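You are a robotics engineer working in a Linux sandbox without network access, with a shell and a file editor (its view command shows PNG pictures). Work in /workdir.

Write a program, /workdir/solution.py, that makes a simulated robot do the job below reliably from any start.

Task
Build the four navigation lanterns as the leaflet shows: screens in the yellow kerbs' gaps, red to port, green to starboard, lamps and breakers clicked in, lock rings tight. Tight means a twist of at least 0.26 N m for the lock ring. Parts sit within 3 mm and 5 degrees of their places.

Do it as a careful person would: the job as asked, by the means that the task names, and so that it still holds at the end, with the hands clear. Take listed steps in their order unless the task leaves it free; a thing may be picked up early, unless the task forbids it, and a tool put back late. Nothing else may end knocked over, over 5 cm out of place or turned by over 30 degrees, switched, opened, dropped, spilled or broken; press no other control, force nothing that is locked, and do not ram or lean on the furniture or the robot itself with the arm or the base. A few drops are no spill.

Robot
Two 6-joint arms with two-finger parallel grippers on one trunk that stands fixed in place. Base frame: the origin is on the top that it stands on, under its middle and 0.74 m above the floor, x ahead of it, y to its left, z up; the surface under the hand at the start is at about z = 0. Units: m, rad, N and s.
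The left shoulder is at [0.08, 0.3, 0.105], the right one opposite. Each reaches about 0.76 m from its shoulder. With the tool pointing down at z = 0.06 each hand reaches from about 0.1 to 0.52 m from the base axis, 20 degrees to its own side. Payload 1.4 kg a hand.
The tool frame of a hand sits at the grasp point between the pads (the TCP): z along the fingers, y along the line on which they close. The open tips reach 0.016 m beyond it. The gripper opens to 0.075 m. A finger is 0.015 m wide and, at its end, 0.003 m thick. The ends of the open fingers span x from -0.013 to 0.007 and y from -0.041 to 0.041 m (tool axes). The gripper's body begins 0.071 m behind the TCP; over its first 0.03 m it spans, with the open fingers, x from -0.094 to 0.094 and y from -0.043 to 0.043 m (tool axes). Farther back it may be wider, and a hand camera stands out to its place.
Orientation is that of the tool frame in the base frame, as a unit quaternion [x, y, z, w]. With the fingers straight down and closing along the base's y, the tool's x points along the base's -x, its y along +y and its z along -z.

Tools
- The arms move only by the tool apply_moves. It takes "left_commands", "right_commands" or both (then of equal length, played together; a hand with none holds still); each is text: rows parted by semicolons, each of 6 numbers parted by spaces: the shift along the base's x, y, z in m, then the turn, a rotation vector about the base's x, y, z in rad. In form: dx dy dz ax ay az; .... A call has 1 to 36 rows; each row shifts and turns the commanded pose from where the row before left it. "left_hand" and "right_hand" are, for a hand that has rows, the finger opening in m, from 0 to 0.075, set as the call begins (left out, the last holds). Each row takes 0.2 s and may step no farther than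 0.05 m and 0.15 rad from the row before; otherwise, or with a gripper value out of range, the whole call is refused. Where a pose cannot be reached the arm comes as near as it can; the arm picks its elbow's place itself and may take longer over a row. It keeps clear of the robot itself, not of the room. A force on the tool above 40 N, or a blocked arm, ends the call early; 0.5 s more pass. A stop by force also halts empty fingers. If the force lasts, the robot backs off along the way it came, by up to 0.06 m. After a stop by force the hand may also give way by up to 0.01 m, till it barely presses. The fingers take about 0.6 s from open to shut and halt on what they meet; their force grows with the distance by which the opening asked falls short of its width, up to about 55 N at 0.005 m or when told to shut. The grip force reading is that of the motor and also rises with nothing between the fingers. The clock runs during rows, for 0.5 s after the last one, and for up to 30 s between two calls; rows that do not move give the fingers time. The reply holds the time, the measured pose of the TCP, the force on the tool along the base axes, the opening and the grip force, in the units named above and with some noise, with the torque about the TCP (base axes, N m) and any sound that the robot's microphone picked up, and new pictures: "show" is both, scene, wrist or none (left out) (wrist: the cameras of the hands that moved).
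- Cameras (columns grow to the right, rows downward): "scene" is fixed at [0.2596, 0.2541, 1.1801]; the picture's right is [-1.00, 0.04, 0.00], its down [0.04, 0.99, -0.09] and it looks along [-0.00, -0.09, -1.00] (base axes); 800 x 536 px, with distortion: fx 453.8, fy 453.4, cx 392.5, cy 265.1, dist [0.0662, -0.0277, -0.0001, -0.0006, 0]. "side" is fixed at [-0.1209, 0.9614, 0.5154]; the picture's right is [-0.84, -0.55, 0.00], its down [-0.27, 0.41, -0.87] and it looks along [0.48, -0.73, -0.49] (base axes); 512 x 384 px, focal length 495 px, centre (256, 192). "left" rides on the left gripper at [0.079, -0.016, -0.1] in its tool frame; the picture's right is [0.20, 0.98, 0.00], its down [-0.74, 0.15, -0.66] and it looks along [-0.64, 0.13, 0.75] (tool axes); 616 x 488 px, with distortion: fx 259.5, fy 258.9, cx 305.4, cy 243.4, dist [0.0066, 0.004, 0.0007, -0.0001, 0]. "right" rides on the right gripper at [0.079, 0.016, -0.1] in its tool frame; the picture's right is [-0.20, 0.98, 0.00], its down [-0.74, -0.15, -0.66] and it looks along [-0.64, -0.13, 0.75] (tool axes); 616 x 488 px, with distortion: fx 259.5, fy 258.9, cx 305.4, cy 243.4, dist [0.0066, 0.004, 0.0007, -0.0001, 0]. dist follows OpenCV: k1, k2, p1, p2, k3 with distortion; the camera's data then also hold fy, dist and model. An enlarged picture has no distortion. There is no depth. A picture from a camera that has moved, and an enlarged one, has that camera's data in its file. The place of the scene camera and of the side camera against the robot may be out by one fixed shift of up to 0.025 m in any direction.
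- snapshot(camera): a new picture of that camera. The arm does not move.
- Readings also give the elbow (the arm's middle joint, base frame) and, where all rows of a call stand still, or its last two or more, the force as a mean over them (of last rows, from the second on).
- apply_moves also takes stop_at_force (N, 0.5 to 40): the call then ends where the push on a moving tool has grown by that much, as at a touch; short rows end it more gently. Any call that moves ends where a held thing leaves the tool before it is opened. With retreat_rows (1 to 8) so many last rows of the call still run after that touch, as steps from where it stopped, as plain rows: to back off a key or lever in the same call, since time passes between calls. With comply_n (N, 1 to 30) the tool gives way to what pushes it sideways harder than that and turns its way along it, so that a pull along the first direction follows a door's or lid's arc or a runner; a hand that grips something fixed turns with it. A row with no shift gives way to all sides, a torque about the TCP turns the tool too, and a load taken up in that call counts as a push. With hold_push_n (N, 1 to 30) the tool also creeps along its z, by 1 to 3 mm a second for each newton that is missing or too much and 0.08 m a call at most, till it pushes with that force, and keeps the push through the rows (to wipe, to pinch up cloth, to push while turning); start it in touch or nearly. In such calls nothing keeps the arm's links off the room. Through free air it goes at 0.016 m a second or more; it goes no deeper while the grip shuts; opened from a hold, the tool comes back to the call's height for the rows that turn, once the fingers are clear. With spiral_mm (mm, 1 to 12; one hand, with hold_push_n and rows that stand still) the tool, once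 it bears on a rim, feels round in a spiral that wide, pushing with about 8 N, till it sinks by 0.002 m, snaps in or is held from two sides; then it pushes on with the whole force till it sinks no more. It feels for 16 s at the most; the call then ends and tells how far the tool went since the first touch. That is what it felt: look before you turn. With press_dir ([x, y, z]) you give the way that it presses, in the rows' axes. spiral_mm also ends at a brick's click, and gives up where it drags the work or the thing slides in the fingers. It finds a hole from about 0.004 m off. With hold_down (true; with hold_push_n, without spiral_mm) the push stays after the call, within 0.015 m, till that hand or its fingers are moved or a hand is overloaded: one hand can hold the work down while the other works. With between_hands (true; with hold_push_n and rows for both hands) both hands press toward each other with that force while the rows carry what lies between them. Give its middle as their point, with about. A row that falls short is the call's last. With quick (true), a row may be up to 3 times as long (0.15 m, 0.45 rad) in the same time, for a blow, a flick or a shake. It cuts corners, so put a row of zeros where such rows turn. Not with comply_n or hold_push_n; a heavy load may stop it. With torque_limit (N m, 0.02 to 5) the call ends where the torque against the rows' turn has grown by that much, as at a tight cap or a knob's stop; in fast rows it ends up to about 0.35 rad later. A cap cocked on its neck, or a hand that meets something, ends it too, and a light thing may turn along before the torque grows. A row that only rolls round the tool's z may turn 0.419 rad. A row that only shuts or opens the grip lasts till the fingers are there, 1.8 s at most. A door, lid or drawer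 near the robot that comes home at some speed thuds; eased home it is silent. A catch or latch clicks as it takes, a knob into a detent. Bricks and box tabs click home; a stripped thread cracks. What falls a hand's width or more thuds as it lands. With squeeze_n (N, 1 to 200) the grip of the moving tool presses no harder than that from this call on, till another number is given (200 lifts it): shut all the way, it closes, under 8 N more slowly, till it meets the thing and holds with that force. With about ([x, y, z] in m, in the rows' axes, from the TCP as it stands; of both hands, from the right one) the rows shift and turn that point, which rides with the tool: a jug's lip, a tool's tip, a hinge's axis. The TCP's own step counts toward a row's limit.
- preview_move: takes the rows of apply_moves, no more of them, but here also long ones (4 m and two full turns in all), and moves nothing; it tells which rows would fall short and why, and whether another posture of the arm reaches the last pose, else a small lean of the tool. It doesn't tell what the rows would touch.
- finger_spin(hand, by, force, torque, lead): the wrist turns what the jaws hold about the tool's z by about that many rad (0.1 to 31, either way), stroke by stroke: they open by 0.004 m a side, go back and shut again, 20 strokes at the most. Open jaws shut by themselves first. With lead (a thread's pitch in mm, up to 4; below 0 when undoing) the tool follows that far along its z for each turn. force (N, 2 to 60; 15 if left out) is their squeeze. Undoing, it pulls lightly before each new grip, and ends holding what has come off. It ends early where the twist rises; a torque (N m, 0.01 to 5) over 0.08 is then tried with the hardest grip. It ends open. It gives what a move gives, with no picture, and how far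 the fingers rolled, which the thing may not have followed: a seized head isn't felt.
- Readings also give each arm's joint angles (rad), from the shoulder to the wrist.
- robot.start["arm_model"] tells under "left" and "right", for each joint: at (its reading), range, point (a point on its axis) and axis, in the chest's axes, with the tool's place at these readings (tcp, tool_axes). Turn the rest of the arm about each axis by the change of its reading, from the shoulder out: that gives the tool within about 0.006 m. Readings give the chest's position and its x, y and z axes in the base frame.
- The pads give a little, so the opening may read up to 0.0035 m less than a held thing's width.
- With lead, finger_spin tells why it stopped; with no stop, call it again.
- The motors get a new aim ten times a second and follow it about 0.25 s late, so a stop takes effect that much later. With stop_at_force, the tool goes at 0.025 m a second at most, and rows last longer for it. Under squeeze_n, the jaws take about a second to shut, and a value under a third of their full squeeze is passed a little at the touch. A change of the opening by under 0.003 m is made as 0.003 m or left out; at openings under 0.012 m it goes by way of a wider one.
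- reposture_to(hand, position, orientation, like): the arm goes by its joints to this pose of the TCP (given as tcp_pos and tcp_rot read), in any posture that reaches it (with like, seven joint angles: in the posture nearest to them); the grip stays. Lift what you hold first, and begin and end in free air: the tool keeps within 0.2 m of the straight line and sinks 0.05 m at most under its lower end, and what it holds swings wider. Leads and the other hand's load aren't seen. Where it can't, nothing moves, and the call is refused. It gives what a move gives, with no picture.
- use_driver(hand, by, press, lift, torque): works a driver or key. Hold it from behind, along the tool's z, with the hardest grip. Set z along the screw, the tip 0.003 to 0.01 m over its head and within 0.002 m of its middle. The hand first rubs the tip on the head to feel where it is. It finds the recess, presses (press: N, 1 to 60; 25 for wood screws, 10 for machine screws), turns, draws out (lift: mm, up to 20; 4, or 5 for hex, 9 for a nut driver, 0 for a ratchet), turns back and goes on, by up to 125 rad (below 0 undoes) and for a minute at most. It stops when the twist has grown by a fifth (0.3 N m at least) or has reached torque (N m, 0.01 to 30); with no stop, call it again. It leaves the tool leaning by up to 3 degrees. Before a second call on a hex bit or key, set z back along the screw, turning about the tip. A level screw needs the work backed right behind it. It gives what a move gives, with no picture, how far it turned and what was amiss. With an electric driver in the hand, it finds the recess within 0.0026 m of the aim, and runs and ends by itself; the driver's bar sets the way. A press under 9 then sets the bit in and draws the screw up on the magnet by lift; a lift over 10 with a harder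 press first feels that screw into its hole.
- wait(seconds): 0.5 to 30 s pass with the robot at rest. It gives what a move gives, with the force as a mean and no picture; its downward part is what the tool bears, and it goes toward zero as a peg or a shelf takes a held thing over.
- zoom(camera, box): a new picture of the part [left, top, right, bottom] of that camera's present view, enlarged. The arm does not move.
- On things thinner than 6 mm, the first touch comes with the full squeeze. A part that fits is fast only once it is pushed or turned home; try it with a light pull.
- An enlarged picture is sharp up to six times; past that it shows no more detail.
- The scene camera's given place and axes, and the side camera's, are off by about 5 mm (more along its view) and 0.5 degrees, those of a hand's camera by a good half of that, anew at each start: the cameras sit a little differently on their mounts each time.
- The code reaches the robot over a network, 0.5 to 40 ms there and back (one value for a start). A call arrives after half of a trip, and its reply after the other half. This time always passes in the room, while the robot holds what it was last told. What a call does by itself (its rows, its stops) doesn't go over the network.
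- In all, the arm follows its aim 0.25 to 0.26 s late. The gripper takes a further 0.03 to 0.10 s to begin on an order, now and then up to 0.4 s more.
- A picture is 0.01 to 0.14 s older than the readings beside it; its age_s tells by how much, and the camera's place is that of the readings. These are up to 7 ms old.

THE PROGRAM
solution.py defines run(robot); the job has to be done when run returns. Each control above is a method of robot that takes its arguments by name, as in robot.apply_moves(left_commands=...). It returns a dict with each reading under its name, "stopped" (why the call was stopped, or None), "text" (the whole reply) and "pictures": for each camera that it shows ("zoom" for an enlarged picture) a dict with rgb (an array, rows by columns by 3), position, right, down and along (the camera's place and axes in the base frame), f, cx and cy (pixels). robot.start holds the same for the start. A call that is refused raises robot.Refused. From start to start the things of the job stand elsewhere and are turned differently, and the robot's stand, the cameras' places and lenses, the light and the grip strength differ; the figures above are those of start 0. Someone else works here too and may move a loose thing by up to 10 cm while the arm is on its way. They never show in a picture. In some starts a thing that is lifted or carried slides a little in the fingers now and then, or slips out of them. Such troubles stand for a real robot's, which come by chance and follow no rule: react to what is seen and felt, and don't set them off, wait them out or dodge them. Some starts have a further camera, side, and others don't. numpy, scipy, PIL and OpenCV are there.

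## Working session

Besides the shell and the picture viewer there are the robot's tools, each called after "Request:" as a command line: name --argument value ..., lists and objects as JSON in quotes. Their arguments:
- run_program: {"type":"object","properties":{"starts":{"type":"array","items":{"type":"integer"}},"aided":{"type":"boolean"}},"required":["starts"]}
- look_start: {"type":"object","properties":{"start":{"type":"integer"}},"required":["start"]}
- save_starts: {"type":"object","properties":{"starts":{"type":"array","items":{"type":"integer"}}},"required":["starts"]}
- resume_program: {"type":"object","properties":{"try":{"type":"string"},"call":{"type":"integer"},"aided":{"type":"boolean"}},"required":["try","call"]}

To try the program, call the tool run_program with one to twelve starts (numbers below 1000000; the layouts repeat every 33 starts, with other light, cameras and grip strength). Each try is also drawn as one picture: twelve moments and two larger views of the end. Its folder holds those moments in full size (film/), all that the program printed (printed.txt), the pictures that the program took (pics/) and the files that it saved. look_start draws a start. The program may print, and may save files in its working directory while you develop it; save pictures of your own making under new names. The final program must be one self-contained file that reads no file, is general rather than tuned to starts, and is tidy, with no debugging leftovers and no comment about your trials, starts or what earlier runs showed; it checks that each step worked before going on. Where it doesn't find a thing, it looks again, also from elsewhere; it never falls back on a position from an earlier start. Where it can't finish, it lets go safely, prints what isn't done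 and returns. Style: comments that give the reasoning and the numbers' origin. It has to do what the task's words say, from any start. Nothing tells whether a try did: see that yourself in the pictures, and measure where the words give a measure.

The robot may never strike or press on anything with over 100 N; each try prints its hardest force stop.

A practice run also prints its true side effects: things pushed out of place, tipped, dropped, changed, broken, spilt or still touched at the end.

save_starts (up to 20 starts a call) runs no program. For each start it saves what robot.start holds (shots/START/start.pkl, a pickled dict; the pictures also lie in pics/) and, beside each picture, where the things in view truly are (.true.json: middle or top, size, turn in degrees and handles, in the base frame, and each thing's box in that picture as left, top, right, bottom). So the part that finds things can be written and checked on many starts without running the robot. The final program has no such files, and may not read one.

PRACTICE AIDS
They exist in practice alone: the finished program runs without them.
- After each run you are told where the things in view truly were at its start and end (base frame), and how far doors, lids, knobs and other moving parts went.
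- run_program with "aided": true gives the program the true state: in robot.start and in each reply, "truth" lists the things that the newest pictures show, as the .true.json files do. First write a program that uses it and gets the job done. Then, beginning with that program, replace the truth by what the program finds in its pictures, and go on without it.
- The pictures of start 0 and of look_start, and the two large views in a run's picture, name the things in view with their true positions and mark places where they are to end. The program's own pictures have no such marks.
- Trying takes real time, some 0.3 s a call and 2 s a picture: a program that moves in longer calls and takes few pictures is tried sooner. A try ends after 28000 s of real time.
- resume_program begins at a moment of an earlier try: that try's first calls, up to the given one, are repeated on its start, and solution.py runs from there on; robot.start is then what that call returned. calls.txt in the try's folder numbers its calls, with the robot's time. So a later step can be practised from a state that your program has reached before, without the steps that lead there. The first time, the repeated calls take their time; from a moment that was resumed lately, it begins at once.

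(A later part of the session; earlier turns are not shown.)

```bash
cd /workdir && wc -l src/* && cat src/a_base.py src/b_vision.py
```

```text
  181 src/a_base.py
  317 src/b_vision.py
  126 src/c_models.py
  221 src/d_arm.py
  254 src/e_plan.py
  126 src/f_bench.py
  143 src/g_survey.py
  138 src/h_job.py
 1506 total
"""Builds the four navigation lanterns in the leaflet's order: lamps, screens, lenses, lock rings, breakers.

The arms' readings are some millimetres and degrees off, and the fits leave under a millimetre of play. So every
pose comes from fitting a wire model to the edges in a picture: the scene camera finds the bar and the parts,
views of the bar calibrate each arm, and before each fit the hand's camera sees the held part and its seat together.

Poses are 4 x 4 matrices, in metres. The world frame is the base frame as the scene camera sees it, with z = 0 on
the bench.
"""
import itertools

import cv2
import numpy as np
from scipy.optimize import least_squares
from scipy.spatial.transform import Rotation

MM = 1e-3
DEG = np.pi / 180
UP = np.array([0.0, 0.0, 1.0])


class Trouble(Exception):
    """A step did not work; the caller may look again and repeat it."""


class Stopped(Trouble):
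    """A move ended early."""


# ------------------------------------------------------------------------------------------------------- poses

def shift(x=0.0, y=0.0, z=0.0):
    T = np.eye(4)
    T[:3, 3] = x, y, z
    return T


def turn(axis, angle):
    """A turn about the x (0), y (1) or z (2) axis; an array of angles gives an array of turns."""
    T = np.zeros(np.shape(angle) + (4, 4))
    i, j = (axis + 1) % 3, (axis + 2) % 3
    T[..., axis, axis] = T[..., 3, 3] = 1
    T[..., i, i] = T[..., j, j] = np.cos(angle)
    T[..., j, i] = np.sin(angle)
    T[..., i, j] = -T[..., j, i]
    return T


def pose_of(six):
    """The pose with a shift six[:3] and a rotation vector six[3:]."""
    T = shift(*six[:3])
    T[:3, :3] = cv2.Rodrigues(np.array(six[3:], float))[0]
    return T


def six_of(T):
    return np.r_[T[:3, 3], Rotation.from_matrix(T[:3, :3]).as_rotvec()]


def inv(T):
    return np.linalg.inv(T)


def carry(T, points):
    """Points given in the frame T, in the outer frame; an array of frames carries them once each."""
    points = np.asarray(points)
    return points @ np.swapaxes(T[..., :3, :3], -1, -2) + (T[..., None, :3, 3] if points.ndim > 1 else T[..., :3, 3])


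def step_between(A, B):
    """Shift and rotation vector, along the outer axes, that take pose A to pose B."""
    return np.r_[B[:3, 3] - A[:3, 3], Rotation.from_matrix(B[:3, :3] @ A[:3, :3].T).as_rotvec()]


def stepped(T, six):
    S = pose_of(np.r_[0, 0, 0, six[3:]]) @ T
    S[..., :3, 3] = T[..., :3, 3] + six[:3]
    return S


def raised(T, height):
    return shift(z=height) @ T


def line_between(A, B, pace):
    """Poses from A (left out) to B, `pace` metres apart; a turn counts by its arc 0.15 m from the axis."""
    step = step_between(A, B)
    count = 1 + int(max(np.linalg.norm(step[:3]), 0.15 * np.linalg.norm(step[3:])) / pace)
    return [stepped(A, step * (k + 1) / count) for k in range(count)]


def unit(v):
    return v / np.maximum(np.linalg.norm(v, axis=-1, keepdims=True), 1e-12)


def wrap(angle):
    return (angle + np.pi) % (2 * np.pi) - np.pi


def heading_of(v):
    return np.arctan2(v[..., 1], v[..., 0])


def lean_of(T):
    """The angle between a pose's z axis and the vertical."""
    return np.arccos(np.clip(T[..., 2, 2], -1, 1))


# -------------------------------------------------------------------------------------------------- kinematics
# Both arms are the same chain (lengths and limits from robot.start["arm_model"]): yaw, three parallel pitch
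# joints, a sideways tilt and a roll. The TCP lies 44 mm beside the roll axis. All functions also take arrays.

FOOT = {'left': np.array([0.06, 0.3, 0.0]), 'right': np.array([0.06, -0.3, 0.0])}
SHOULDER_OUT, SHOULDER_UP = 0.02, 0.105
UPPER_ARM, FOREARM, FOREARM_BEND, WRIST_LINK = 0.264, np.hypot(0.245, 0.06), np.arctan2(0.06, 0.245), 0.074
WRIST_IN_TOOL = np.array([-0.044, 0.0, -0.1662])
JOINT_LOW = np.array([-2.58, -1.535, 0.035, -1.535, -1.535, -2.059])
JOINT_HIGH = np.array([2.58, 2.059, 3.054, 1.535, 1.535, 2.059])
DOWN = np.diag([-1.0, 1.0, -1.0, 1.0])


def pitch_of(q):
    return q[..., 1:4].sum(axis=-1) - np.pi


def link_points(q):
    """Shoulder, elbow, wrist pitch joint and wrist centre, from the arm's foot."""
    upper, fore, pitch = q[..., 1], q[..., 1] + q[..., 2] - np.pi / 2 - FOREARM_BEND, pitch_of(q)
    out = np.stack([SHOULDER_OUT + 0 * upper, UPPER_ARM * np.sin(upper), FOREARM * np.cos(fore),
                    -WRIST_LINK * np.sin(pitch)], axis=-1).cumsum(axis=-1)
    up = np.stack([SHOULDER_UP + 0 * upper, UPPER_ARM * np.cos(upper), -FOREARM * np.sin(fore),
                   -WRIST_LINK * np.cos(pitch)], axis=-1).cumsum(axis=-1)
    return np.stack([out * np.cos(q[..., :1]), out * np.sin(q[..., :1]), up], axis=-1)


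def forward(q):
    """The tool's pose from the arm's foot."""
    T = turn(2, q[..., 0]) @ turn(1, pitch_of(q)) @ turn(0, q[..., 4]) @ turn(2, q[..., 5]) @ DOWN
    T[..., :3, 3] = link_points(q)[..., 3, :] - T[..., :3, :3] @ WRIST_IN_TOOL
    return T


def arm_plane_joints(out, up, pitch):
    """The three pitch joints, elbow up, for a wrist centre at (out, up); NaN where the arm is too short."""
    out, up = out - SHOULDER_OUT + WRIST_LINK * np.sin(pitch), up - SHOULDER_UP + WRIST_LINK * np.cos(pitch)
    span = np.hypot(out, up)
    span = np.where((span > 0.03) & (span < UPPER_ARM + FOREARM), span, np.nan)
    shoulder = np.arctan2(out, up) - np.arccos((UPPER_ARM ** 2 + span ** 2 - FOREARM ** 2) / (2 * UPPER_ARM * span))
    elbow = np.pi + FOREARM_BEND - np.arccos((UPPER_ARM ** 2 + FOREARM ** 2 - span ** 2) / (2 * UPPER_ARM * FOREARM))
    return shoulder, elbow, pitch + np.pi - shoulder - elbow


def inverse(T):
    """The joint angles for a tool pose from the arm's foot."""
    wrist = carry(T, WRIST_IN_TOOL)
    yaw = heading_of(wrist)
    M = turn(2, -yaw) @ T @ DOWN
    pitch, roll = np.arctan2(M[..., 0, 2], M[..., 2, 2]), np.arctan2(M[..., 1, 0], M[..., 1, 1])
    in_plane = arm_plane_joints(np.hypot(wrist[..., 0], wrist[..., 1]), wrist[..., 2], pitch)
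    return np.stack([yaw, *in_plane, -np.arcsin(np.clip(M[..., 1, 2], -1, 1)), roll], axis=-1)


def slack_of(q):
    """How far (rad) a posture is from the nearest joint limit and from a stretched elbow; below 0 if beyond."""
    slack = np.minimum(q - JOINT_LOW, JOINT_HIGH - q).min(axis=-1)
    return np.nan_to_num(np.minimum(slack, (q[..., 2] - FOREARM_BEND - 0.3) / 3), nan=-1.0)


def sag_levers(q):
    """How far (m, level) the weight beyond each joint hangs out from it; the links sag in proportion."""
    in_plane = q * [0, 1, 1, 1, 1, 1]
    shoulder, elbow, knuckle, _ = np.moveaxis(link_points(in_plane)[..., 0], -1, 0)
    out, aside, _ = np.moveaxis(carry(forward(in_plane), [-0.035, 0.0, -0.11]), -1, 0)
    return np.stack([0 * out, knuckle - shoulder, out - elbow, out - knuckle, -aside * np.cos(pitch_of(q)), 0 * out],
                    axis=-1)


def joint_distance(a, b):
    """A measure (rad) of how far the tool turns and travels between two postures."""
    change = b - a
    return max(np.linalg.norm([change[0], change[1:4].sum(), change[4], change[5]]), 1.5 * np.abs(change[:3]).max())

# -------------------------------------------------------------------------------------------------- wire models

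def segment(a, b, spacing):
    a, b = np.array(a, float), np.array(b, float)
    count = max(2, int(np.linalg.norm(b - a) / spacing))
    share = (np.arange(count)[:, None] + 1) / (count + 1)
    return a + (b - a) * share, np.tile(unit(b - a), (count, 1))


def arc(radius, z, spacing, first=0.0, last=2 * np.pi):
    count = max(3, int(radius * (last - first) / spacing))
    a = first + (last - first) * (np.arange(count) + 0.5) / count
    return np.c_[radius * np.cos(a), radius * np.sin(a), np.full(count, z)], np.c_[-np.sin(a), np.cos(a), 0 * a]


def rectangle(x0, x1, y0, y1, z, spacing):
    corners = [(x0, y0, z), (x1, y0, z), (x1, y1, z), (x0, y1, z)]
    return joined([segment(corners[i], corners[(i + 1) % 4], spacing) for i in range(4)])


def joined(edges):
    return tuple(np.concatenate(column) for column in zip(*edges))


class Tube:
    """A tube round the z axis (sizes in mm), or the piece of one within `half` degrees of the x axis."""

    def __init__(self, inner, outer, bottom, top, half=180.0, rims='bt'):
        self.inner, self.outer, self.bottom, self.top = inner * MM, outer * MM, bottom * MM, top * MM
        self.half, self.rims = half * DEG, rims

    def contains(self, P, margin):
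        r = np.hypot(P[..., 0], P[..., 1])
        inside = (r < self.outer + margin) & (P[..., 2] > self.bottom - margin) & (P[..., 2] < self.top + margin)
        if self.inner:
            inside &= r > self.inner - margin
        if self.half < np.pi:
            inside &= np.abs(np.arctan2(P[..., 1], P[..., 0])) < self.half + margin / self.outer
        return inside

    def edges(self, eye, spacing):
        radii = [self.outer, self.inner] if self.inner else [self.outer]
        heights = [z for z, rim in ((self.bottom, 'b'), (self.top, 't')) if rim in self.rims]
        found = [arc(r, z, spacing, -self.half, self.half) for r in radii for z in heights]
        uprights = []
        if np.hypot(eye[0], eye[1]) > self.outer:
            spread = np.arccos(self.outer / np.hypot(eye[0], eye[1]))
            uprights = [(self.outer, a) for a in wrap(heading_of(eye) + np.array([-spread, spread]))
                        if abs(a) <= self.half]
        if self.half < np.pi:
            uprights += list(itertools.product(radii, (-self.half, self.half)))
            for a, z in itertools.product((-self.half, self.half), heights):
                found.append(segment(*[(r * np.cos(a), r * np.sin(a), z) for r in radii], spacing))
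        for r, a in uprights:
            found.append(segment(*[(r * np.cos(a), r * np.sin(a), z) for z in (self.bottom, self.top)], spacing))
        return found

    def hull(self):
        return np.vstack([arc(self.outer, z, self.outer / 3, -self.half, self.half)[0]
                          for z in (self.bottom, self.top)])

    def pieces(self):
        """Convex pieces that make up the solid, each given by its corners."""
        if not self.inner:
            return self.hull()[None]
        cuts = np.linspace(-self.half, self.half, 2 + int(self.half / (12 * DEG)))
        return np.array([[(r * np.cos(a), r * np.sin(a), z) for a in pair for r in (self.inner, self.outer)
                          for z in (self.bottom, self.top)] for pair in zip(cuts, cuts[1:])])


class Block:
    """A box centred on the z axis (sizes in mm)."""

    def __init__(self, depth, width, bottom, top, drawn=True):
        self.x, self.y, self.bottom, self.top = depth / 2 * MM, width / 2 * MM, bottom * MM, top * MM
        self.drawn = drawn

    def contains(self, P, margin):
        return ((np.abs(P[..., 0]) < self.x + margin) & (np.abs(P[..., 1]) < self.y + margin)
                & (P[..., 2] > self.bottom - margin) & (P[..., 2] < self.top + margin))

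    def edges(self, eye, spacing):
        if not self.drawn:
            return []
        found = [rectangle(-self.x, self.x, -self.y, self.y, z, spacing) for z in (self.bottom, self.top)]
        return found + [segment((x, y, self.bottom), (x, y, self.top), spacing)
                        for x in (-self.x, self.x) for y in (-self.y, self.y)]

    def hull(self):
        return np.array(list(itertools.product((-self.x, self.x), (-self.y, self.y), (self.bottom, self.top))))

    def pieces(self):
        return self.hull()[None]


def sight_lines(P, eye, reach):
    """Points along the lines of sight from P toward the eye, closest together near P."""
    steps = np.linspace(0.15, 1, 24) ** 2 * reach
    return P[:, None] + unit(eye - P)[:, None] * steps[None, :, None]


class Shape:
    """A rigid thing made of tubes and blocks. Its origin is the middle of its underside, z is its axis."""

    def __init__(self, *solids):
        self.solids = solids
        self.hull = np.vstack([solid.hull() for solid in solids])
        self.height = self.hull[:, 2].max()
        self.middle = (self.hull.min(axis=0) + self.hull.max(axis=0)) / 2
        self.radius = np.hypot(self.hull[:, 0], self.hull[:, 1]).max()

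    def contains(self, P, margin):
        return np.any([solid.contains(P, margin) for solid in self.solids], axis=0)

    def wires(self, eye):
        """Points and tangents of the edges seen from `eye`, and the colour step across them (None: any)."""
        P, T = joined([edge for solid in self.solids for edge in solid.edges(eye, 1.6 * MM)])
        seen = ~self.contains(sight_lines(P, eye, 0.06), -0.15 * MM).any(axis=1)
        return P[seen], T[seen], None


# ----------------------------------------------------------------------------------------------------- pictures

class View:
    """One picture with its camera's pose (x right, y down, z along the view)."""

    def __init__(self, picture):
        self.rgb = np.asarray(picture['rgb'])
        self.size = np.array(self.rgb.shape[1::-1])
        self.pose = shift(*picture['position'])
        axes = np.array([picture['right'], picture['down'], picture['along']]).T
        self.pose[:3, :3] = Rotation.from_matrix(axes).as_matrix()
        self.focal = np.array([picture['f'], picture.get('fy') or picture['f']])
        self.centre = np.array([picture['cx'], picture['cy']]) - 0.5  # cx, cy count from the picture's corner
        self.dist = picture.get('dist')
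        self.covered = np.zeros(self.rgb.shape[:2], np.uint8)
        self._smooth = {}

    def project(self, P):
        C = (np.asarray(P) - self.pose[:3, 3]) @ self.pose[:3, :3]
        depth = np.maximum(C[..., 2], 1e-3)
        x, y = np.clip(C[..., 0] / depth, -50, 50), np.clip(C[..., 1] / depth, -50, 50)
        if self.dist is not None:
            k1, k2, p1, p2, k3 = self.dist
            r2 = np.minimum(x * x + y * y, 2.5)  # the polynomial holds only as far out as the picture's corners
            gain = 1 + r2 * (k1 + r2 * (k2 + r2 * k3))
            x, y = (x * gain + 2 * p1 * x * y + p2 * (r2 + 2 * x * x),
                    y * gain + 2 * p2 * x * y + p1 * (r2 + 2 * y * y))
        return np.stack([x, y], axis=-1) * self.focal + self.centre

    def on_level(self, pixels, z=0.0):
        """Where some pixels' lines of sight meet a level; distortion is left out, as only whole scene views have much."""
        rays = np.insert((pixels - self.centre) / self.focal, 2, 1, axis=-1) @ self.pose[:3, :3].T
        return self.pose[:3, 3] + rays * (z - self.pose[2, 3]) / np.minimum(rays[..., 2:], -1e-3)

    def shows(self, pixels, border=3):
        inside = ((pixels > border) & (pixels < self.size - 1 - border)).all(axis=-1)
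        at = np.clip(np.round(pixels), 0, self.size - 1).astype(int)
        return inside & (self.covered[at[..., 1], at[..., 0]] == 0)

    def cover(self, points, margin=2):
        """Marks the outline of a convex thing as hiding whatever lies behind it."""
        outline = cv2.convexHull(np.round(self.project(points)).astype(np.int32))
        cv2.fillConvexPoly(self.covered, outline, 1)
        cv2.polylines(self.covered, [outline], True, 1, 2 * margin)

    def cover_balls(self, centres, radius):
        """Marks the convex thing that some balls of one radius span, as far as it lies ahead of the camera."""
        ball = radius * unit(np.array([p for p in itertools.product((-1, 0, 1), repeat=3) if any(p)]))
        points = (np.array(centres)[:, None] + ball).reshape(-1, 3)
        ahead = carry(inv(self.pose), points)[:, 2] > 0.02
        if ahead.any():
            self.cover(points[ahead], 1)

    def enlarged(self, power):
        """The same view with `power` times the pixels each way and without distortion."""
        large = View({'rgb': np.zeros((*self.size[::-1] * power, 3), np.uint8), 'position': self.pose[:3, 3],
                      **dict(zip(('right', 'down', 'along'), self.pose[:3, :3].T)), 'f': self.focal[0] * power,
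                      'cx': (self.centre[0] + 0.5) * power, 'cy': (self.centre[1] + 0.5) * power})
        rays = (np.moveaxis(np.indices(large.size, np.float32), 0, -1).swapaxes(0, 1) - large.centre) / large.focal
        large.rgb = self.sample(self.project(carry(self.pose, np.insert(rays, 2, 1, axis=-1))), 0.3).astype(np.uint8)
        return large

    def paste(self, piece):
        """Pastes in an enlarged picture from the same camera, brought to this picture's exposure."""
        scale = self.focal / piece.focal
        M = np.c_[np.diag(scale), self.centre - scale * piece.centre]
        inside = cv2.warpAffine(np.ones(piece.rgb.shape[:2], np.uint8), M, tuple(self.size), flags=cv2.INTER_NEAREST) > 0
        colours = cv2.warpAffine(piece.rgb, M, tuple(self.size), borderMode=cv2.BORDER_REPLICATE)[inside]
        gain = np.median((self.rgb[inside] + 1.0) / (colours + 1.0), axis=0)
        self.rgb[inside] = np.minimum(colours * gain, 255)

    def smooth(self, blur):
        if blur not in self._smooth:
            self._smooth[blur] = cv2.GaussianBlur(self.rgb.astype(np.float32), (0, 0), blur)
        return self._smooth[blur]

    def sample(self, pixels, blur=1.0):
        """Colours at a two-dimensional array of pixel places."""
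        pixels = pixels.astype(np.float32)
        return cv2.remap(self.smooth(blur), pixels[..., 0], pixels[..., 1], cv2.INTER_LINEAR,
                         borderMode=cv2.BORDER_REPLICATE)

    def scale_at(self, point):
        """Pixels to the metre at a point."""
        return self.focal[0] / max((point - self.pose[:3, 3]) @ self.pose[:3, 2], 0.02)


def outline_in(view, shape, T, hidden=None):
    """A shape's visible edge points: in its own frame, as pixels, their normals in the picture, colour steps."""
    P, tangents, steps = shape.wires(carry(inv(T), view.pose[:3, 3]))
    W = carry(T, P)
    pixels = view.project(W)
    along = unit(view.project(carry(T, P + 1e-4 * tangents)) - pixels)
    keep = view.shows(pixels)
    if hidden is not None and keep.any():
        keep[keep] = ~hidden(sight_lines(W[keep], view.pose[:3, 3], 0.09)).any(axis=1)
    return P[keep], pixels[keep], np.c_[along[:, 1], -along[:, 0]][keep], None if steps is None else steps[keep]


def edge_strength(change, steps):
    """How strongly a colour change looks like the edge; rows of `change` belong to rows of `steps`."""
    if steps is None:
        return np.linalg.norm(change, axis=-1)
    return (change * steps[:, None]).sum(axis=-1)


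def nearest_edges(view, pixels, normals, steps, reach):
    """For each point, how far along its normal the best edge lies (pixels) and how strong that is."""
    offsets = np.arange(-np.ceil(reach) - 1, np.ceil(reach) + 1.1, 0.5)
    colours = view.sample(pixels[:, None] + normals[:, None] * offsets[None, :, None], 1.0)
    strength = edge_strength(colours[:, 2:] - colours[:, :-2], steps)
    before, here, after = strength[:, :-2], strength[:, 1:-1], strength[:, 2:]
    offsets = offsets[2:-2]
    # A weak edge where the model expects one counts for as much as a strong one at the end of the search.
    merit = np.where((here >= before) & (here >= after), np.maximum(here, 0), 0) ** 0.5 / (1 + (offsets / reach) ** 2)
    best = merit.argmax(axis=1)
    row = np.arange(len(pixels))
    a, b, c = before[row, best], here[row, best], after[row, best]
    found = merit[row, best] > 0
    return offsets[best] + found * 0.25 * (a - c) / np.minimum(a - 2 * b + c, -1e-6), np.where(found, b, 0)


class Fit:
    """A fitted pose, the share of the model's edges found in the pictures, and how well each axis is known."""

    def __init__(self, pose, support, count=0, information=None):
        self.pose, self.support, self.count, self.information = pose, support, count, information


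def fit_pose(views, shape, start, frame, sigma, reaches, hidden=None, expected=None):
    """Moves a shape from `start` until its edges lie on the pictures' edges.

    The pose is expected within `sigma` (three shifts, three turns, along and about the axes of `frame`) of
    `expected`. `reaches` are the search distances of the successive passes in metres at the shape.
    """
    expected = start if expected is None else expected
    local = inv(frame) @ expected
    x = six_of(inv(frame) @ start @ inv(local))
    stiffness = np.diag(np.asarray(sigma, float) ** -2)
    support, count, information = 0.0, 0, np.zeros((6, 6))
    for reach in reaches:
        T = frame @ pose_of(x) @ local
        rows, gaps, weights, widths = [], [], [], []
        for view in views:
            P, pixels, normals, steps = outline_in(view, shape, T, hidden)
            if len(P) < 5:
                continue
            W = carry(T, P)
            span = float(np.clip(reach * view.scale_at(np.median(W, axis=0)), 2.0, 40.0))
            gap, strength = nearest_edges(view, pixels, normals, steps, span)
            moves = [frame @ pose_of(x + 1e-5 * axis) @ local for axis in np.eye(6)]
            rows.append(np.array([((view.project(carry(M, P)) - pixels) * normals).sum(axis=1) / 1e-5
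                                  for M in moves]).T)
            gaps.append(gap)
            weights.append(np.clip((strength - 1.5) / 5, 0, 1))  # grain alone gives steps of about 1.5 grey levels
            widths.append(np.full(len(P), max(span / 4, 0.5)))
        if not rows:
            return Fit(T, 0.0, 0, information)
        J, gap, weight, width = (np.concatenate(column) for column in (rows, gaps, weights, widths))
        dx = np.zeros(6)
        for _ in range(6):
            # Neighbouring points err alike, so each counts as if it were good to 1.5 pixels only.
            w = weight / (1 + ((gap - J @ dx) / width) ** 2) / 1.5 ** 2
            information = J.T * w @ J
            dx = np.linalg.solve(information + stiffness, J.T * w @ gap - stiffness @ x)
        x = x + dx
        count = len(gap)
        support = float(np.mean(np.minimum(2 * weight, 1) * (np.abs(gap - J @ dx) < 1.2)))
    return Fit(frame @ pose_of(x) @ local, support, count, information)


def best_shift(view, shape, T, reach, hidden=None):
    """Slides a shape's outline over the picture by up to `reach` (m); gives the best score and pixel shift."""
    P, pixels, normals, steps = outline_in(view, shape, T, hidden)
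    if len(P) < 10:
        return 0.0, np.zeros(2)
    span = reach * view.scale_at(np.median(carry(T, P), axis=0))
    stride = float(np.clip(np.round(span / 10), 1, 3))
    pick = np.linspace(0, len(P) - 1, min(len(P), 160)).astype(int)
    pixels, normals, steps = pixels[pick], normals[pick], None if steps is None else steps[pick]
    line = np.arange(-int(span / stride), int(span / stride) + 1) * stride
    slides = np.array([s for s in itertools.product(line, line) if np.hypot(*s) <= span + 1])
    at = pixels[:, None] + slides[None]
    across = normals[:, None] * stride
    strength = edge_strength(view.sample(at + across, stride) - view.sample(at - across, stride), steps)
    score = (strength / (np.abs(strength) + 15)).mean(axis=0)  # saturates, so that many edges beat a few bright ones
    return float(score.max()), slides[score.argmax()]


def slid(view, T, pixels, point, level=True):
    """The pose T shifted so that `point` moves by `pixels` in the picture: level, or else square to the view."""
    axes = np.eye(3)[:2] if level else view.pose[:3, :2].T
    J = np.array([view.project(point + 1e-3 * axis) - view.project(point) for axis in axes]).T / 1e-3
    return shift(*(np.linalg.solve(J, pixels) @ axes)) @ T
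```

```bash
cd /workdir && cat src/c_models.py src/d_arm.py
```

```text
# ------------------------------------------------------------------------------------------- the bar and its parts
# Sizes in mm, measured with these same edge fits from many sides. The bar's frame lies on the bench midway between
# the lanterns: x points away from the labels, y toward port.

BOARD_TOP, FOOT_TOP, NECK_TOP, COLLAR_TOP, HOLDER_TOP = 18 * MM, 25.7 * MM, 35.8 * MM, 41.2 * MM, 29.9 * MM
BOARD = (-89 * MM, 39 * MM, -184 * MM, 184 * MM)
STATION_Y = np.array([135, 45, -45, -135]) * MM  # port, masthead, stern, starboard
HOLDER_X = -56 * MM
# Each yellow kerb's middle and half width; a screen stands opposite, with 4 degrees of play at either end.
KERBS = np.array([(56.25, 52.1), (0, 108.2), (180, 63.2), (-56.25, 52.1)]) * DEG

LAMP = Shape(Tube(0, 7.3, 0, 16, rims='b'), Tube(0, 8.75, 16, 40.5), Tube(0, 7.4, 40.5, 42, rims='t'))
WIDE_SCREEN = Shape(Tube(13, 17, 0, 36, half=123.5))
MEDIUM_SCREEN = Shape(Tube(13, 17, 0, 36, half=112.3))
NARROW_SCREEN = Shape(Tube(13, 17, 0, 36, half=67.2))
LENS = Shape(Tube(0, 24, 0, 2.8), Tube(0, 21, 2.8, 48, rims='t'), Tube(0, 19, 48, 50, rims='t'))
RING = Shape(Tube(26.3, 28.6, 0, 10.8, rims='b'), Tube(21.7, 28.6, 10.8, 14, rims='t'))
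BREAKER = Shape(Block(3, 15, 0, 10, drawn=False), Block(7.8, 19.8, 10, 34))


class Bar:
    """The bar's edges, each with the colour step from outside to inside, and the parts that stand on it."""

    PALE, YELLOW, BLACK = np.array([0, 0.6, 0.8]), np.array([0.45, 0.35, -0.82]), np.array([-0.9, 0.1, 0.4])
    BRIGHT, BROWN = np.full(3, 0.577), np.array([0, -0.8, -0.6])
    ANY, FAR, NEAR = 0, 1, -1  # a top rim is an outline only on its far side, a bottom rim on its near side

    def __init__(self):
        edges = [(rectangle(*BOARD, BOARD_TOP, 8 * MM), self.BROWN, self.FAR)]
        for y, (middle, half) in zip(STATION_Y, KERBS):
            holder = (HOLDER_X - 9 * MM, HOLDER_X + 9 * MM, -15 * MM, 15 * MM)
            kerb = (middle - half, middle + half)
            for (P, T), step, side in (
                    (rectangle(-85.5 * MM, -70.4 * MM, -42 * MM, 42 * MM, BOARD_TOP, 3.5 * MM), self.PALE, self.ANY),
                    (arc(29.9 * MM, BOARD_TOP, 4 * MM), self.PALE, self.NEAR),
                    (arc(29.9 * MM, FOOT_TOP, 4 * MM), self.PALE, self.FAR),
                    (arc(24.5 * MM, NECK_TOP, 5 * MM), self.BRIGHT, self.ANY),
                    (arc(8.25 * MM, COLLAR_TOP, 2.5 * MM), -self.BRIGHT, self.ANY),
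                    (arc(12 * MM, COLLAR_TOP, 2.5 * MM, *kerb), -self.YELLOW, self.ANY),
                    (arc(17 * MM, COLLAR_TOP, 2.5 * MM, *kerb), self.YELLOW, self.FAR),
                    (rectangle(*holder, HOLDER_TOP, 3 * MM), self.BLACK, self.FAR),
                    (rectangle(*holder, BOARD_TOP, 3 * MM), self.BLACK, self.NEAR)):
                edges.append(((P + [0, y, 0], T), step, side))
        self.points, self.tangents = joined([edge for edge, _, _ in edges])
        self.steps = np.concatenate([np.tile(step, (len(edge[0]), 1)) for edge, step, _ in edges])
        self.sides = np.concatenate([np.full(len(edge[0]), side) for edge, _, side in edges])
        self.lantern = Shape(Tube(0, 29.9, 0, FOOT_TOP / MM), Tube(0, 24.5, 0, NECK_TOP / MM),
                             Tube(8.25, 12, 0, COLLAR_TOP / MM))
        self.holder = Block(18, 30, 0, HOLDER_TOP / MM)

    def contains(self, P, margin):
        """Whether points lie in a lantern's base or a breaker's holder."""
        nearest = STATION_Y[np.clip(np.round((STATION_Y[0] - P[..., 1]) / 0.09), 0, 3).astype(int)]
        Q = P - nearest[..., None] * [0, 1, 0]
        return self.lantern.contains(Q, margin) | self.holder.contains(Q - [HOLDER_X, 0, 0], margin)

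    def wires(self, eye):
        outward = np.c_[self.tangents[:, 1], -self.tangents[:, 0], np.zeros(len(self.points))]
        facing = (outward * unit(eye - self.points)).sum(axis=1)
        seen = (self.sides == self.ANY) | (self.sides * facing < -0.05)
        seen[seen] = ~self.contains(sight_lines(self.points[seen], eye, 0.04), -0.5 * MM).any(axis=1)
        return self.points[seen], self.tangents[seen], self.steps[seen]


# ---------------------------------------------------------------------------------------------------- the hand
# In the tool's frame. A finger is a wedge: its front edge runs straight at x = 7 mm, its tip is a 10 mm flat at
# z = 16 mm, and its back slopes up to the slide. Rows: z, x of the back, thickness (mm).

FINGER = np.array([(16, -3, 3), (-10, -22, 7), (-35, -44, 18), (-52, -75, 25), (-57, -94, 25), (-75, -94, 25)]) * MM
FINGER_FRONT = 7 * MM
PAD = np.array([2.0, 0.0, 12.0]) * MM  # the fingers toe in a little, so they grip here, close to the tips
FULLY_OPEN = 0.075
SLIDE = np.array(list(itertools.product((-0.094, 0.01), (-0.043, 0.043), (-0.09, -0.062))))
CAMERA_CUBE = np.array([0.081, 0.0, -0.102])


def finger_pieces(opening):
    """The fingers and the slide as convex pieces, each given by its corners."""
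    pieces = [SLIDE]
    for side, k in itertools.product((-1, 1), range(len(FINGER) - 1)):
        pieces.append(np.array([(x, side * (opening / 2 + y), z) for z, back, thick in FINGER[k:k + 2]
                                for x, y in ((FINGER_FRONT, 0), (FINGER_FRONT, thick), (back, 0), (back, thick / 2))]))
    return pieces


def in_fingers(P, opening, margin):
    """Whether points (tool frame) lie in a finger."""
    z, out = P[..., 2], np.abs(P[..., 1]) - opening / 2
    back, thick = (np.interp(-z, -FINGER[:, 0], FINGER[:, k]) for k in (1, 2))
    return ((z < FINGER[0, 0] + margin) & (P[..., 0] < FINGER_FRONT + margin) & (P[..., 0] > back - margin)
            & (out > -margin) & (out < thick + margin))


def hand_balls(side):
    """Balls that outline the shut hand: x, y, z, radius, and how far each moves in y as the opening grows."""
    balls = []
    for z in np.array([16, 8, 0, -10, -22, -35, -45, -57]) * MM:
        back, thick = (np.interp(-z, -FINGER[:, 0], FINGER[:, k]) for k in (1, 2))
        for sign, x in itertools.product((-1, 1), np.linspace(back, FINGER_FRONT, 2 + int(-back / 0.02))):
            balls += [(x, 0, z, 0, sign / 2), (x, sign * thick, z, 0, sign / 2)]
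    balls += [(x, y, -0.07, 0.01, 0) for x in np.linspace(-0.086, 0.002, 5) for y in (-0.035, -0.012, 0.012, 0.035)]
    balls += [(-0.044, 0, -0.11, 0.04, 0), (*WRIST_IN_TOOL, 0.06, 0)]
    camera = CAMERA_CUBE + [0, -0.016 if side == 'left' else 0.016, 0]
    balls += [(*(camera * [share, share, 1] - [0, 0, 0.008]), 0.008, 0) for share in (0.2, 0.45, 0.7)]
    balls = np.array(balls + [(*camera, 0.02, 0)])
    balls[:, 3] += 0.03 * np.linalg.norm(balls[:, :3] - PAD, axis=1)  # the outline is less sure far from the pads
    return balls


HAND_BALLS = {side: hand_balls(side) for side in FOOT}


class OpenFingertips:
    """The outline of the fully open fingers' ends, dark against whatever lies behind them."""

    def __init__(self):
        outline = np.array([(7, 51.9, -28), (7, 44.3, -10), (7, 40.3, 15.6), (7, 37.5, 16), (-3, 37.5, 15.2),
                            (-16, 38.6, -2)]) * MM
        one = joined([segment(a, b, (0.3 if i == 2 else 1.5) * MM)
                      for i, (a, b) in enumerate(zip(outline, outline[1:]))])
        self.points, self.tangents = joined([one, (one[0] * [1, -1, 1], one[1] * [-1, 1, -1])])

    def wires(self, eye):
        return self.points, self.tangents, np.tile(-Bar.BRIGHT, (len(self.points), 1))


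# ---------------------------------------------------------------------------------------------------- the arms

class Rig:
    """The robot and its latest readings."""

    def __init__(self, robot):
        self.robot, self.readings = robot, dict(robot.start)

    def call(self, control, **arguments):
        reply = getattr(self.robot, control)(**arguments)
        self.readings.update(reply)
        return reply

    def picture(self, camera, box=None):
        if box is None:
            return View(self.call('snapshot', camera=camera)['pictures'][camera])
        return View(self.call('zoom', camera=camera, box=[int(round(edge)) for edge in box])['pictures']['zoom'])


def zoom_box(view, points, least):
    """A box of the picture's own proportions round some points, at least 1/`least` of the picture wide."""
    pixels = view.project(points)
    low, high = pixels.min(axis=0), pixels.max(axis=0)
    size = view.size * np.clip(((high - low) / view.size).max() * 1.25, 1 / least, 1)
    corner = np.clip((low + high - size) / 2, 0, view.size - size)
    return np.r_[corner, corner + size]


class Arm:
    """One arm with a model of how its readings err. Poses handed in and out are true poses in the world."""

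    # The model: joint offsets, sag (rad a metre of lever), the foot's pose, the camera's pose about the fingertips.
    OFFSETS, SAG, STAND, CAMERA = slice(0, 6), slice(6, 12), slice(12, 18), slice(18, 24)
    USUAL = np.r_[np.zeros(6), 0, 0.04, 0.03, 0.15, 0.15, 0, np.zeros(12)]
    SPREAD = np.r_[np.array([1, 1.5, 1.5, 3, 2, 2]) * DEG, 1e-4, 0.02, 0.03, 0.06, 0.06, 1e-4,
                   [15 * MM] * 3, 0.4 * DEG, 0.4 * DEG, 1 * DEG, [0.3 * MM] * 3, [0.4 * DEG] * 3]
    TIPS = shift(z=0.016)
    ROW_SHIFT, ROW_TURN = 0.045, 0.14  # a little under what one row may step

    def __init__(self, rig, side):
        self.rig, self.side = rig, side
        self.errors = self.USUAL.copy()
        self.sightings = []  # read joint angles, and the camera's true pose at them
        self.rest = np.zeros(6)  # what the latest sighting adds to the model, till the arm travels on
        self.take_reading()
        self.aim = self.reading  # the commanded pose
        self.lead = np.zeros(6)  # how far the joints' aims have to lie beyond their goals, against friction
        self.opening = FULLY_OPEN
        self.held = None  # a Hold
        self.whole_view = View(rig.readings['pictures'][side])
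        self.given_mount = inv(shift(*FOOT[side]) @ self.aim) @ self.whole_view.pose
        self.mount = self.given_mount

    def read(self, name):
        return self.rig.readings[f'{self.side}_{name}']

    def take_reading(self):
        """Notes the tool's pose from the arm's foot, as the motors tell it."""
        self.reading = shift(*(self.read('tcp_pos') - FOOT[self.side]))
        self.reading[:3, :3] = Rotation.from_quat(self.read('tcp_rot')).as_matrix()

    def joints(self):
        return inverse(self.reading)

    def stand(self, errors=None):
        return shift(*FOOT[self.side]) @ pose_of((self.errors if errors is None else errors)[self.STAND])

    def tool_at(self, q, errors=None):
        errors = self.errors if errors is None else errors
        return self.stand(errors) @ forward(q + errors[self.OFFSETS] + errors[self.SAG] * sag_levers(q))

    def camera_in_tool(self, errors=None):
        errors = self.errors if errors is None else errors
        return self.TIPS @ pose_of(errors[self.CAMERA]) @ inv(self.TIPS) @ self.mount

    def tool(self):
        return stepped(self.tool_at(self.joints()), self.rest)

    def joints_for(self, T):
        """The readings at which the tool truly has the pose T; NaN if the arm is too short."""
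        true = inverse(inv(self.stand()) @ stepped(T, -self.rest))
        q = true - self.errors[self.OFFSETS]
        for _ in range(2):
            q = true - self.errors[self.OFFSETS] - self.errors[self.SAG] * sag_levers(q)
        return q

    # ---- looking

    def look(self, points=None, most=4.0):
        """A picture from the hand: the whole view, or up to `most` times enlarged round some points."""
        box = None
        if points is not None:
            self.whole_view.pose = self.tool() @ self.camera_in_tool()
            box = zoom_box(self.whole_view, points, most)
        view = self.rig.picture(self.side, box)
        self.reading = shift(*-FOOT[self.side]) @ view.pose @ inv(self.given_mount)  # the arm may have crept on
        view.joints = self.joints()
        view.opening = self.read('gripper_width')
        self.place_view(view)
        return view

    def place_view(self, view):
        view.tool = stepped(self.tool_at(view.joints), self.rest)
        view.pose = view.tool @ self.camera_in_tool()

    def cover_hand(self, view, with_load=True):
        for piece in finger_pieces(view.opening):
            view.cover(carry(view.tool, piece), 3)
        if self.held and with_load:
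            view.cover(carry(view.tool @ self.held.pose, self.held.shape.hull), 5)

    def cover_body(self, view):
        """Marks the whole arm and its foot plate in another camera's view."""
        q, foot = self.joints(), self.stand()
        joints = [foot[:3, 3], *carry(foot, link_points(q))]
        for ends in zip(joints, joints[1:]):
            view.cover_balls(ends, 0.062)
        hand = carry(self.tool_at(q), HAND_BALLS[self.side][:, :3] + HAND_BALLS[self.side][:, 4:] * [0, self.opening, 0])
        view.cover_balls([*hand[:-4], *joints[-1] + 0.04 * np.r_[np.eye(3), -np.eye(3)]], 0.022)
        view.cover_balls(hand[-4:], 0.03)
        view.cover_balls(carry(foot, Block(72, 200, 0, 20).hull()), 0.012)

    def find_fingertips(self, views):
        """Corrects the camera's place on the hand from pictures of the open fingers."""
        tips = OpenFingertips()
        for view in views:
            view.pose, view.covered = self.mount, np.zeros_like(view.covered)
        _, pixels = max((best_shift(view, tips, np.eye(4), 9 * MM) for view in views), key=lambda found: found[0])
        fit = fit_pose(views, tips, slid(views[0], np.eye(4), pixels, PAD, level=False), self.TIPS,
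                       [5 * MM] * 3 + [0.2 * DEG] * 3, np.array([3, 2, 1, 0.5, 0.5]) * MM, expected=np.eye(4))
        if fit.support > 0.45:
            self.mount = inv(fit.pose) @ self.mount
        return fit.support > 0.45

    def learn(self, view, camera):
        """Refits the model with the camera's true pose at a picture."""
        self.sightings.append((view.joints, camera))
        ahead = shift(z=0.15)  # the bar is about this far from the camera; there the fits are good to 0.4 mm
        scale = np.r_[[0.4 * MM] * 3, [0.2 * DEG] * 3]

        def misfit(x):
            errors = self.USUAL + x * self.SPREAD
            eye = self.camera_in_tool(errors) @ ahead
            return np.concatenate([step_between(self.tool_at(q, errors) @ eye, seen @ ahead) / scale
                                   for q, seen in self.sightings] + [x])

        x = least_squares(misfit, (self.errors - self.USUAL) / self.SPREAD, loss='soft_l1', f_scale=2, max_nfev=8).x
        self.errors = self.USUAL + x * self.SPREAD
        self.take_sighting(view, camera)

    def take_sighting(self, view, camera):
        self.rest = step_between(self.tool_at(view.joints), camera @ inv(self.camera_in_tool()))
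        self.place_view(view)

    # ---- moving

    def send(self, aims, pause=0, opening=None, **options):
        """Commands a path of poses, then `pause` rows at rest. Gives the replies' text."""
        rows, text = [], ''
        for aim in aims:
            step = step_between(self.aim, aim)
            count = 1 + int(max(np.linalg.norm(step[:3]) / self.ROW_SHIFT, np.linalg.norm(step[3:]) / self.ROW_TURN))
            rows += [step / count] * count
            self.aim = aim
        rows += [np.zeros(6)] * pause
        if opening is not None:
            self.opening = options[f'{self.side}_hand'] = float(np.clip(opening, 0, FULLY_OPEN))
        for first in range(0, len(rows), 36):
            options[f'{self.side}_commands'] = ';'.join(' '.join(f'{value:.6f}' for value in row)
                                                        for row in rows[first:first + 36])
            reply = self.rig.call('apply_moves', **options)
            text += reply['text']
            self.take_reading()
            if reply['stopped'] or 'out of reach' in reply['text']:
                self.aim, self.lead = self.reading, np.zeros(6)
                raise Stopped(f'the {self.side} arm stopped: {reply["stopped"] or "out of reach"}')
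        return text

    def aim_for(self, T):
        q = self.joints_for(T)
        if np.isnan(q).any():
            raise Trouble(f'the {self.side} arm does not reach that far')
        return forward(np.clip(q + self.lead, JOINT_LOW - 0.02, JOINT_HIGH + 0.02))

    def follow(self, poses, **options):
        """One row, or more if it is far, to each pose."""
        return self.send([self.aim_for(T) for T in poses], **options)

    def swing(self, goals, **options):
        """Goes straight in the joints' space through some sets of joint angles."""
        self.rest, self.lead = np.zeros(6), np.zeros(6)
        path = [inverse(self.aim)]
        for goal in goals:
            path += list(np.linspace(path[-1], goal, 2 + int(joint_distance(path[-1], goal) / 0.13))[1:])
        return self.send([forward(q) for q in path[1:]], **options)

    def settle(self, T, tolerance, tries=4):
        """Brings the tool to T in spite of friction and play, by always creeping up to it from the same side.

        That side is above, so the pitch joints lag just as they will on the way down from here.
        """
        q = self.joints_for(T)
        if np.isnan(q).any():
            raise Trouble(f'the {self.side} arm does not reach that far')
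        run_up = 2 * (q - self.joints_for(raised(T, -2.5 * MM))) + np.array([0.6, 0, 0, 0, 0.7, 1.0]) * DEG
        if not self.lead.any():
            self.lead = -0.2 * DEG * np.clip(run_up / (0.5 * DEG), -1, 1)  # friction holds a joint back by 0.2 degrees
        for _ in range(tries):
            self.send([forward(np.clip(q + self.lead + share * run_up, JOINT_LOW, JOINT_HIGH))
                       for share in (1, 1, 0.7, 0.45, 0.25, 0.1, 0, 0)])
            miss = step_between(self.tool(), T)
            if DEBUG: print('      settle', s6(miss), self.lead / DEG)
            if np.hypot(*miss[:2]) < tolerance and abs(miss[2]) < 2 * tolerance:
                break
            self.lead = np.clip(self.lead + 0.8 * (q - self.joints()), -1.5 * DEG, 1.5 * DEG)

    def set_fingers(self, opening, squeeze=None):
        options = {} if squeeze is None else {'squeeze_n': squeeze}
        self.send([], pause=3, opening=opening, **options)
        return self.read('gripper_width')
```

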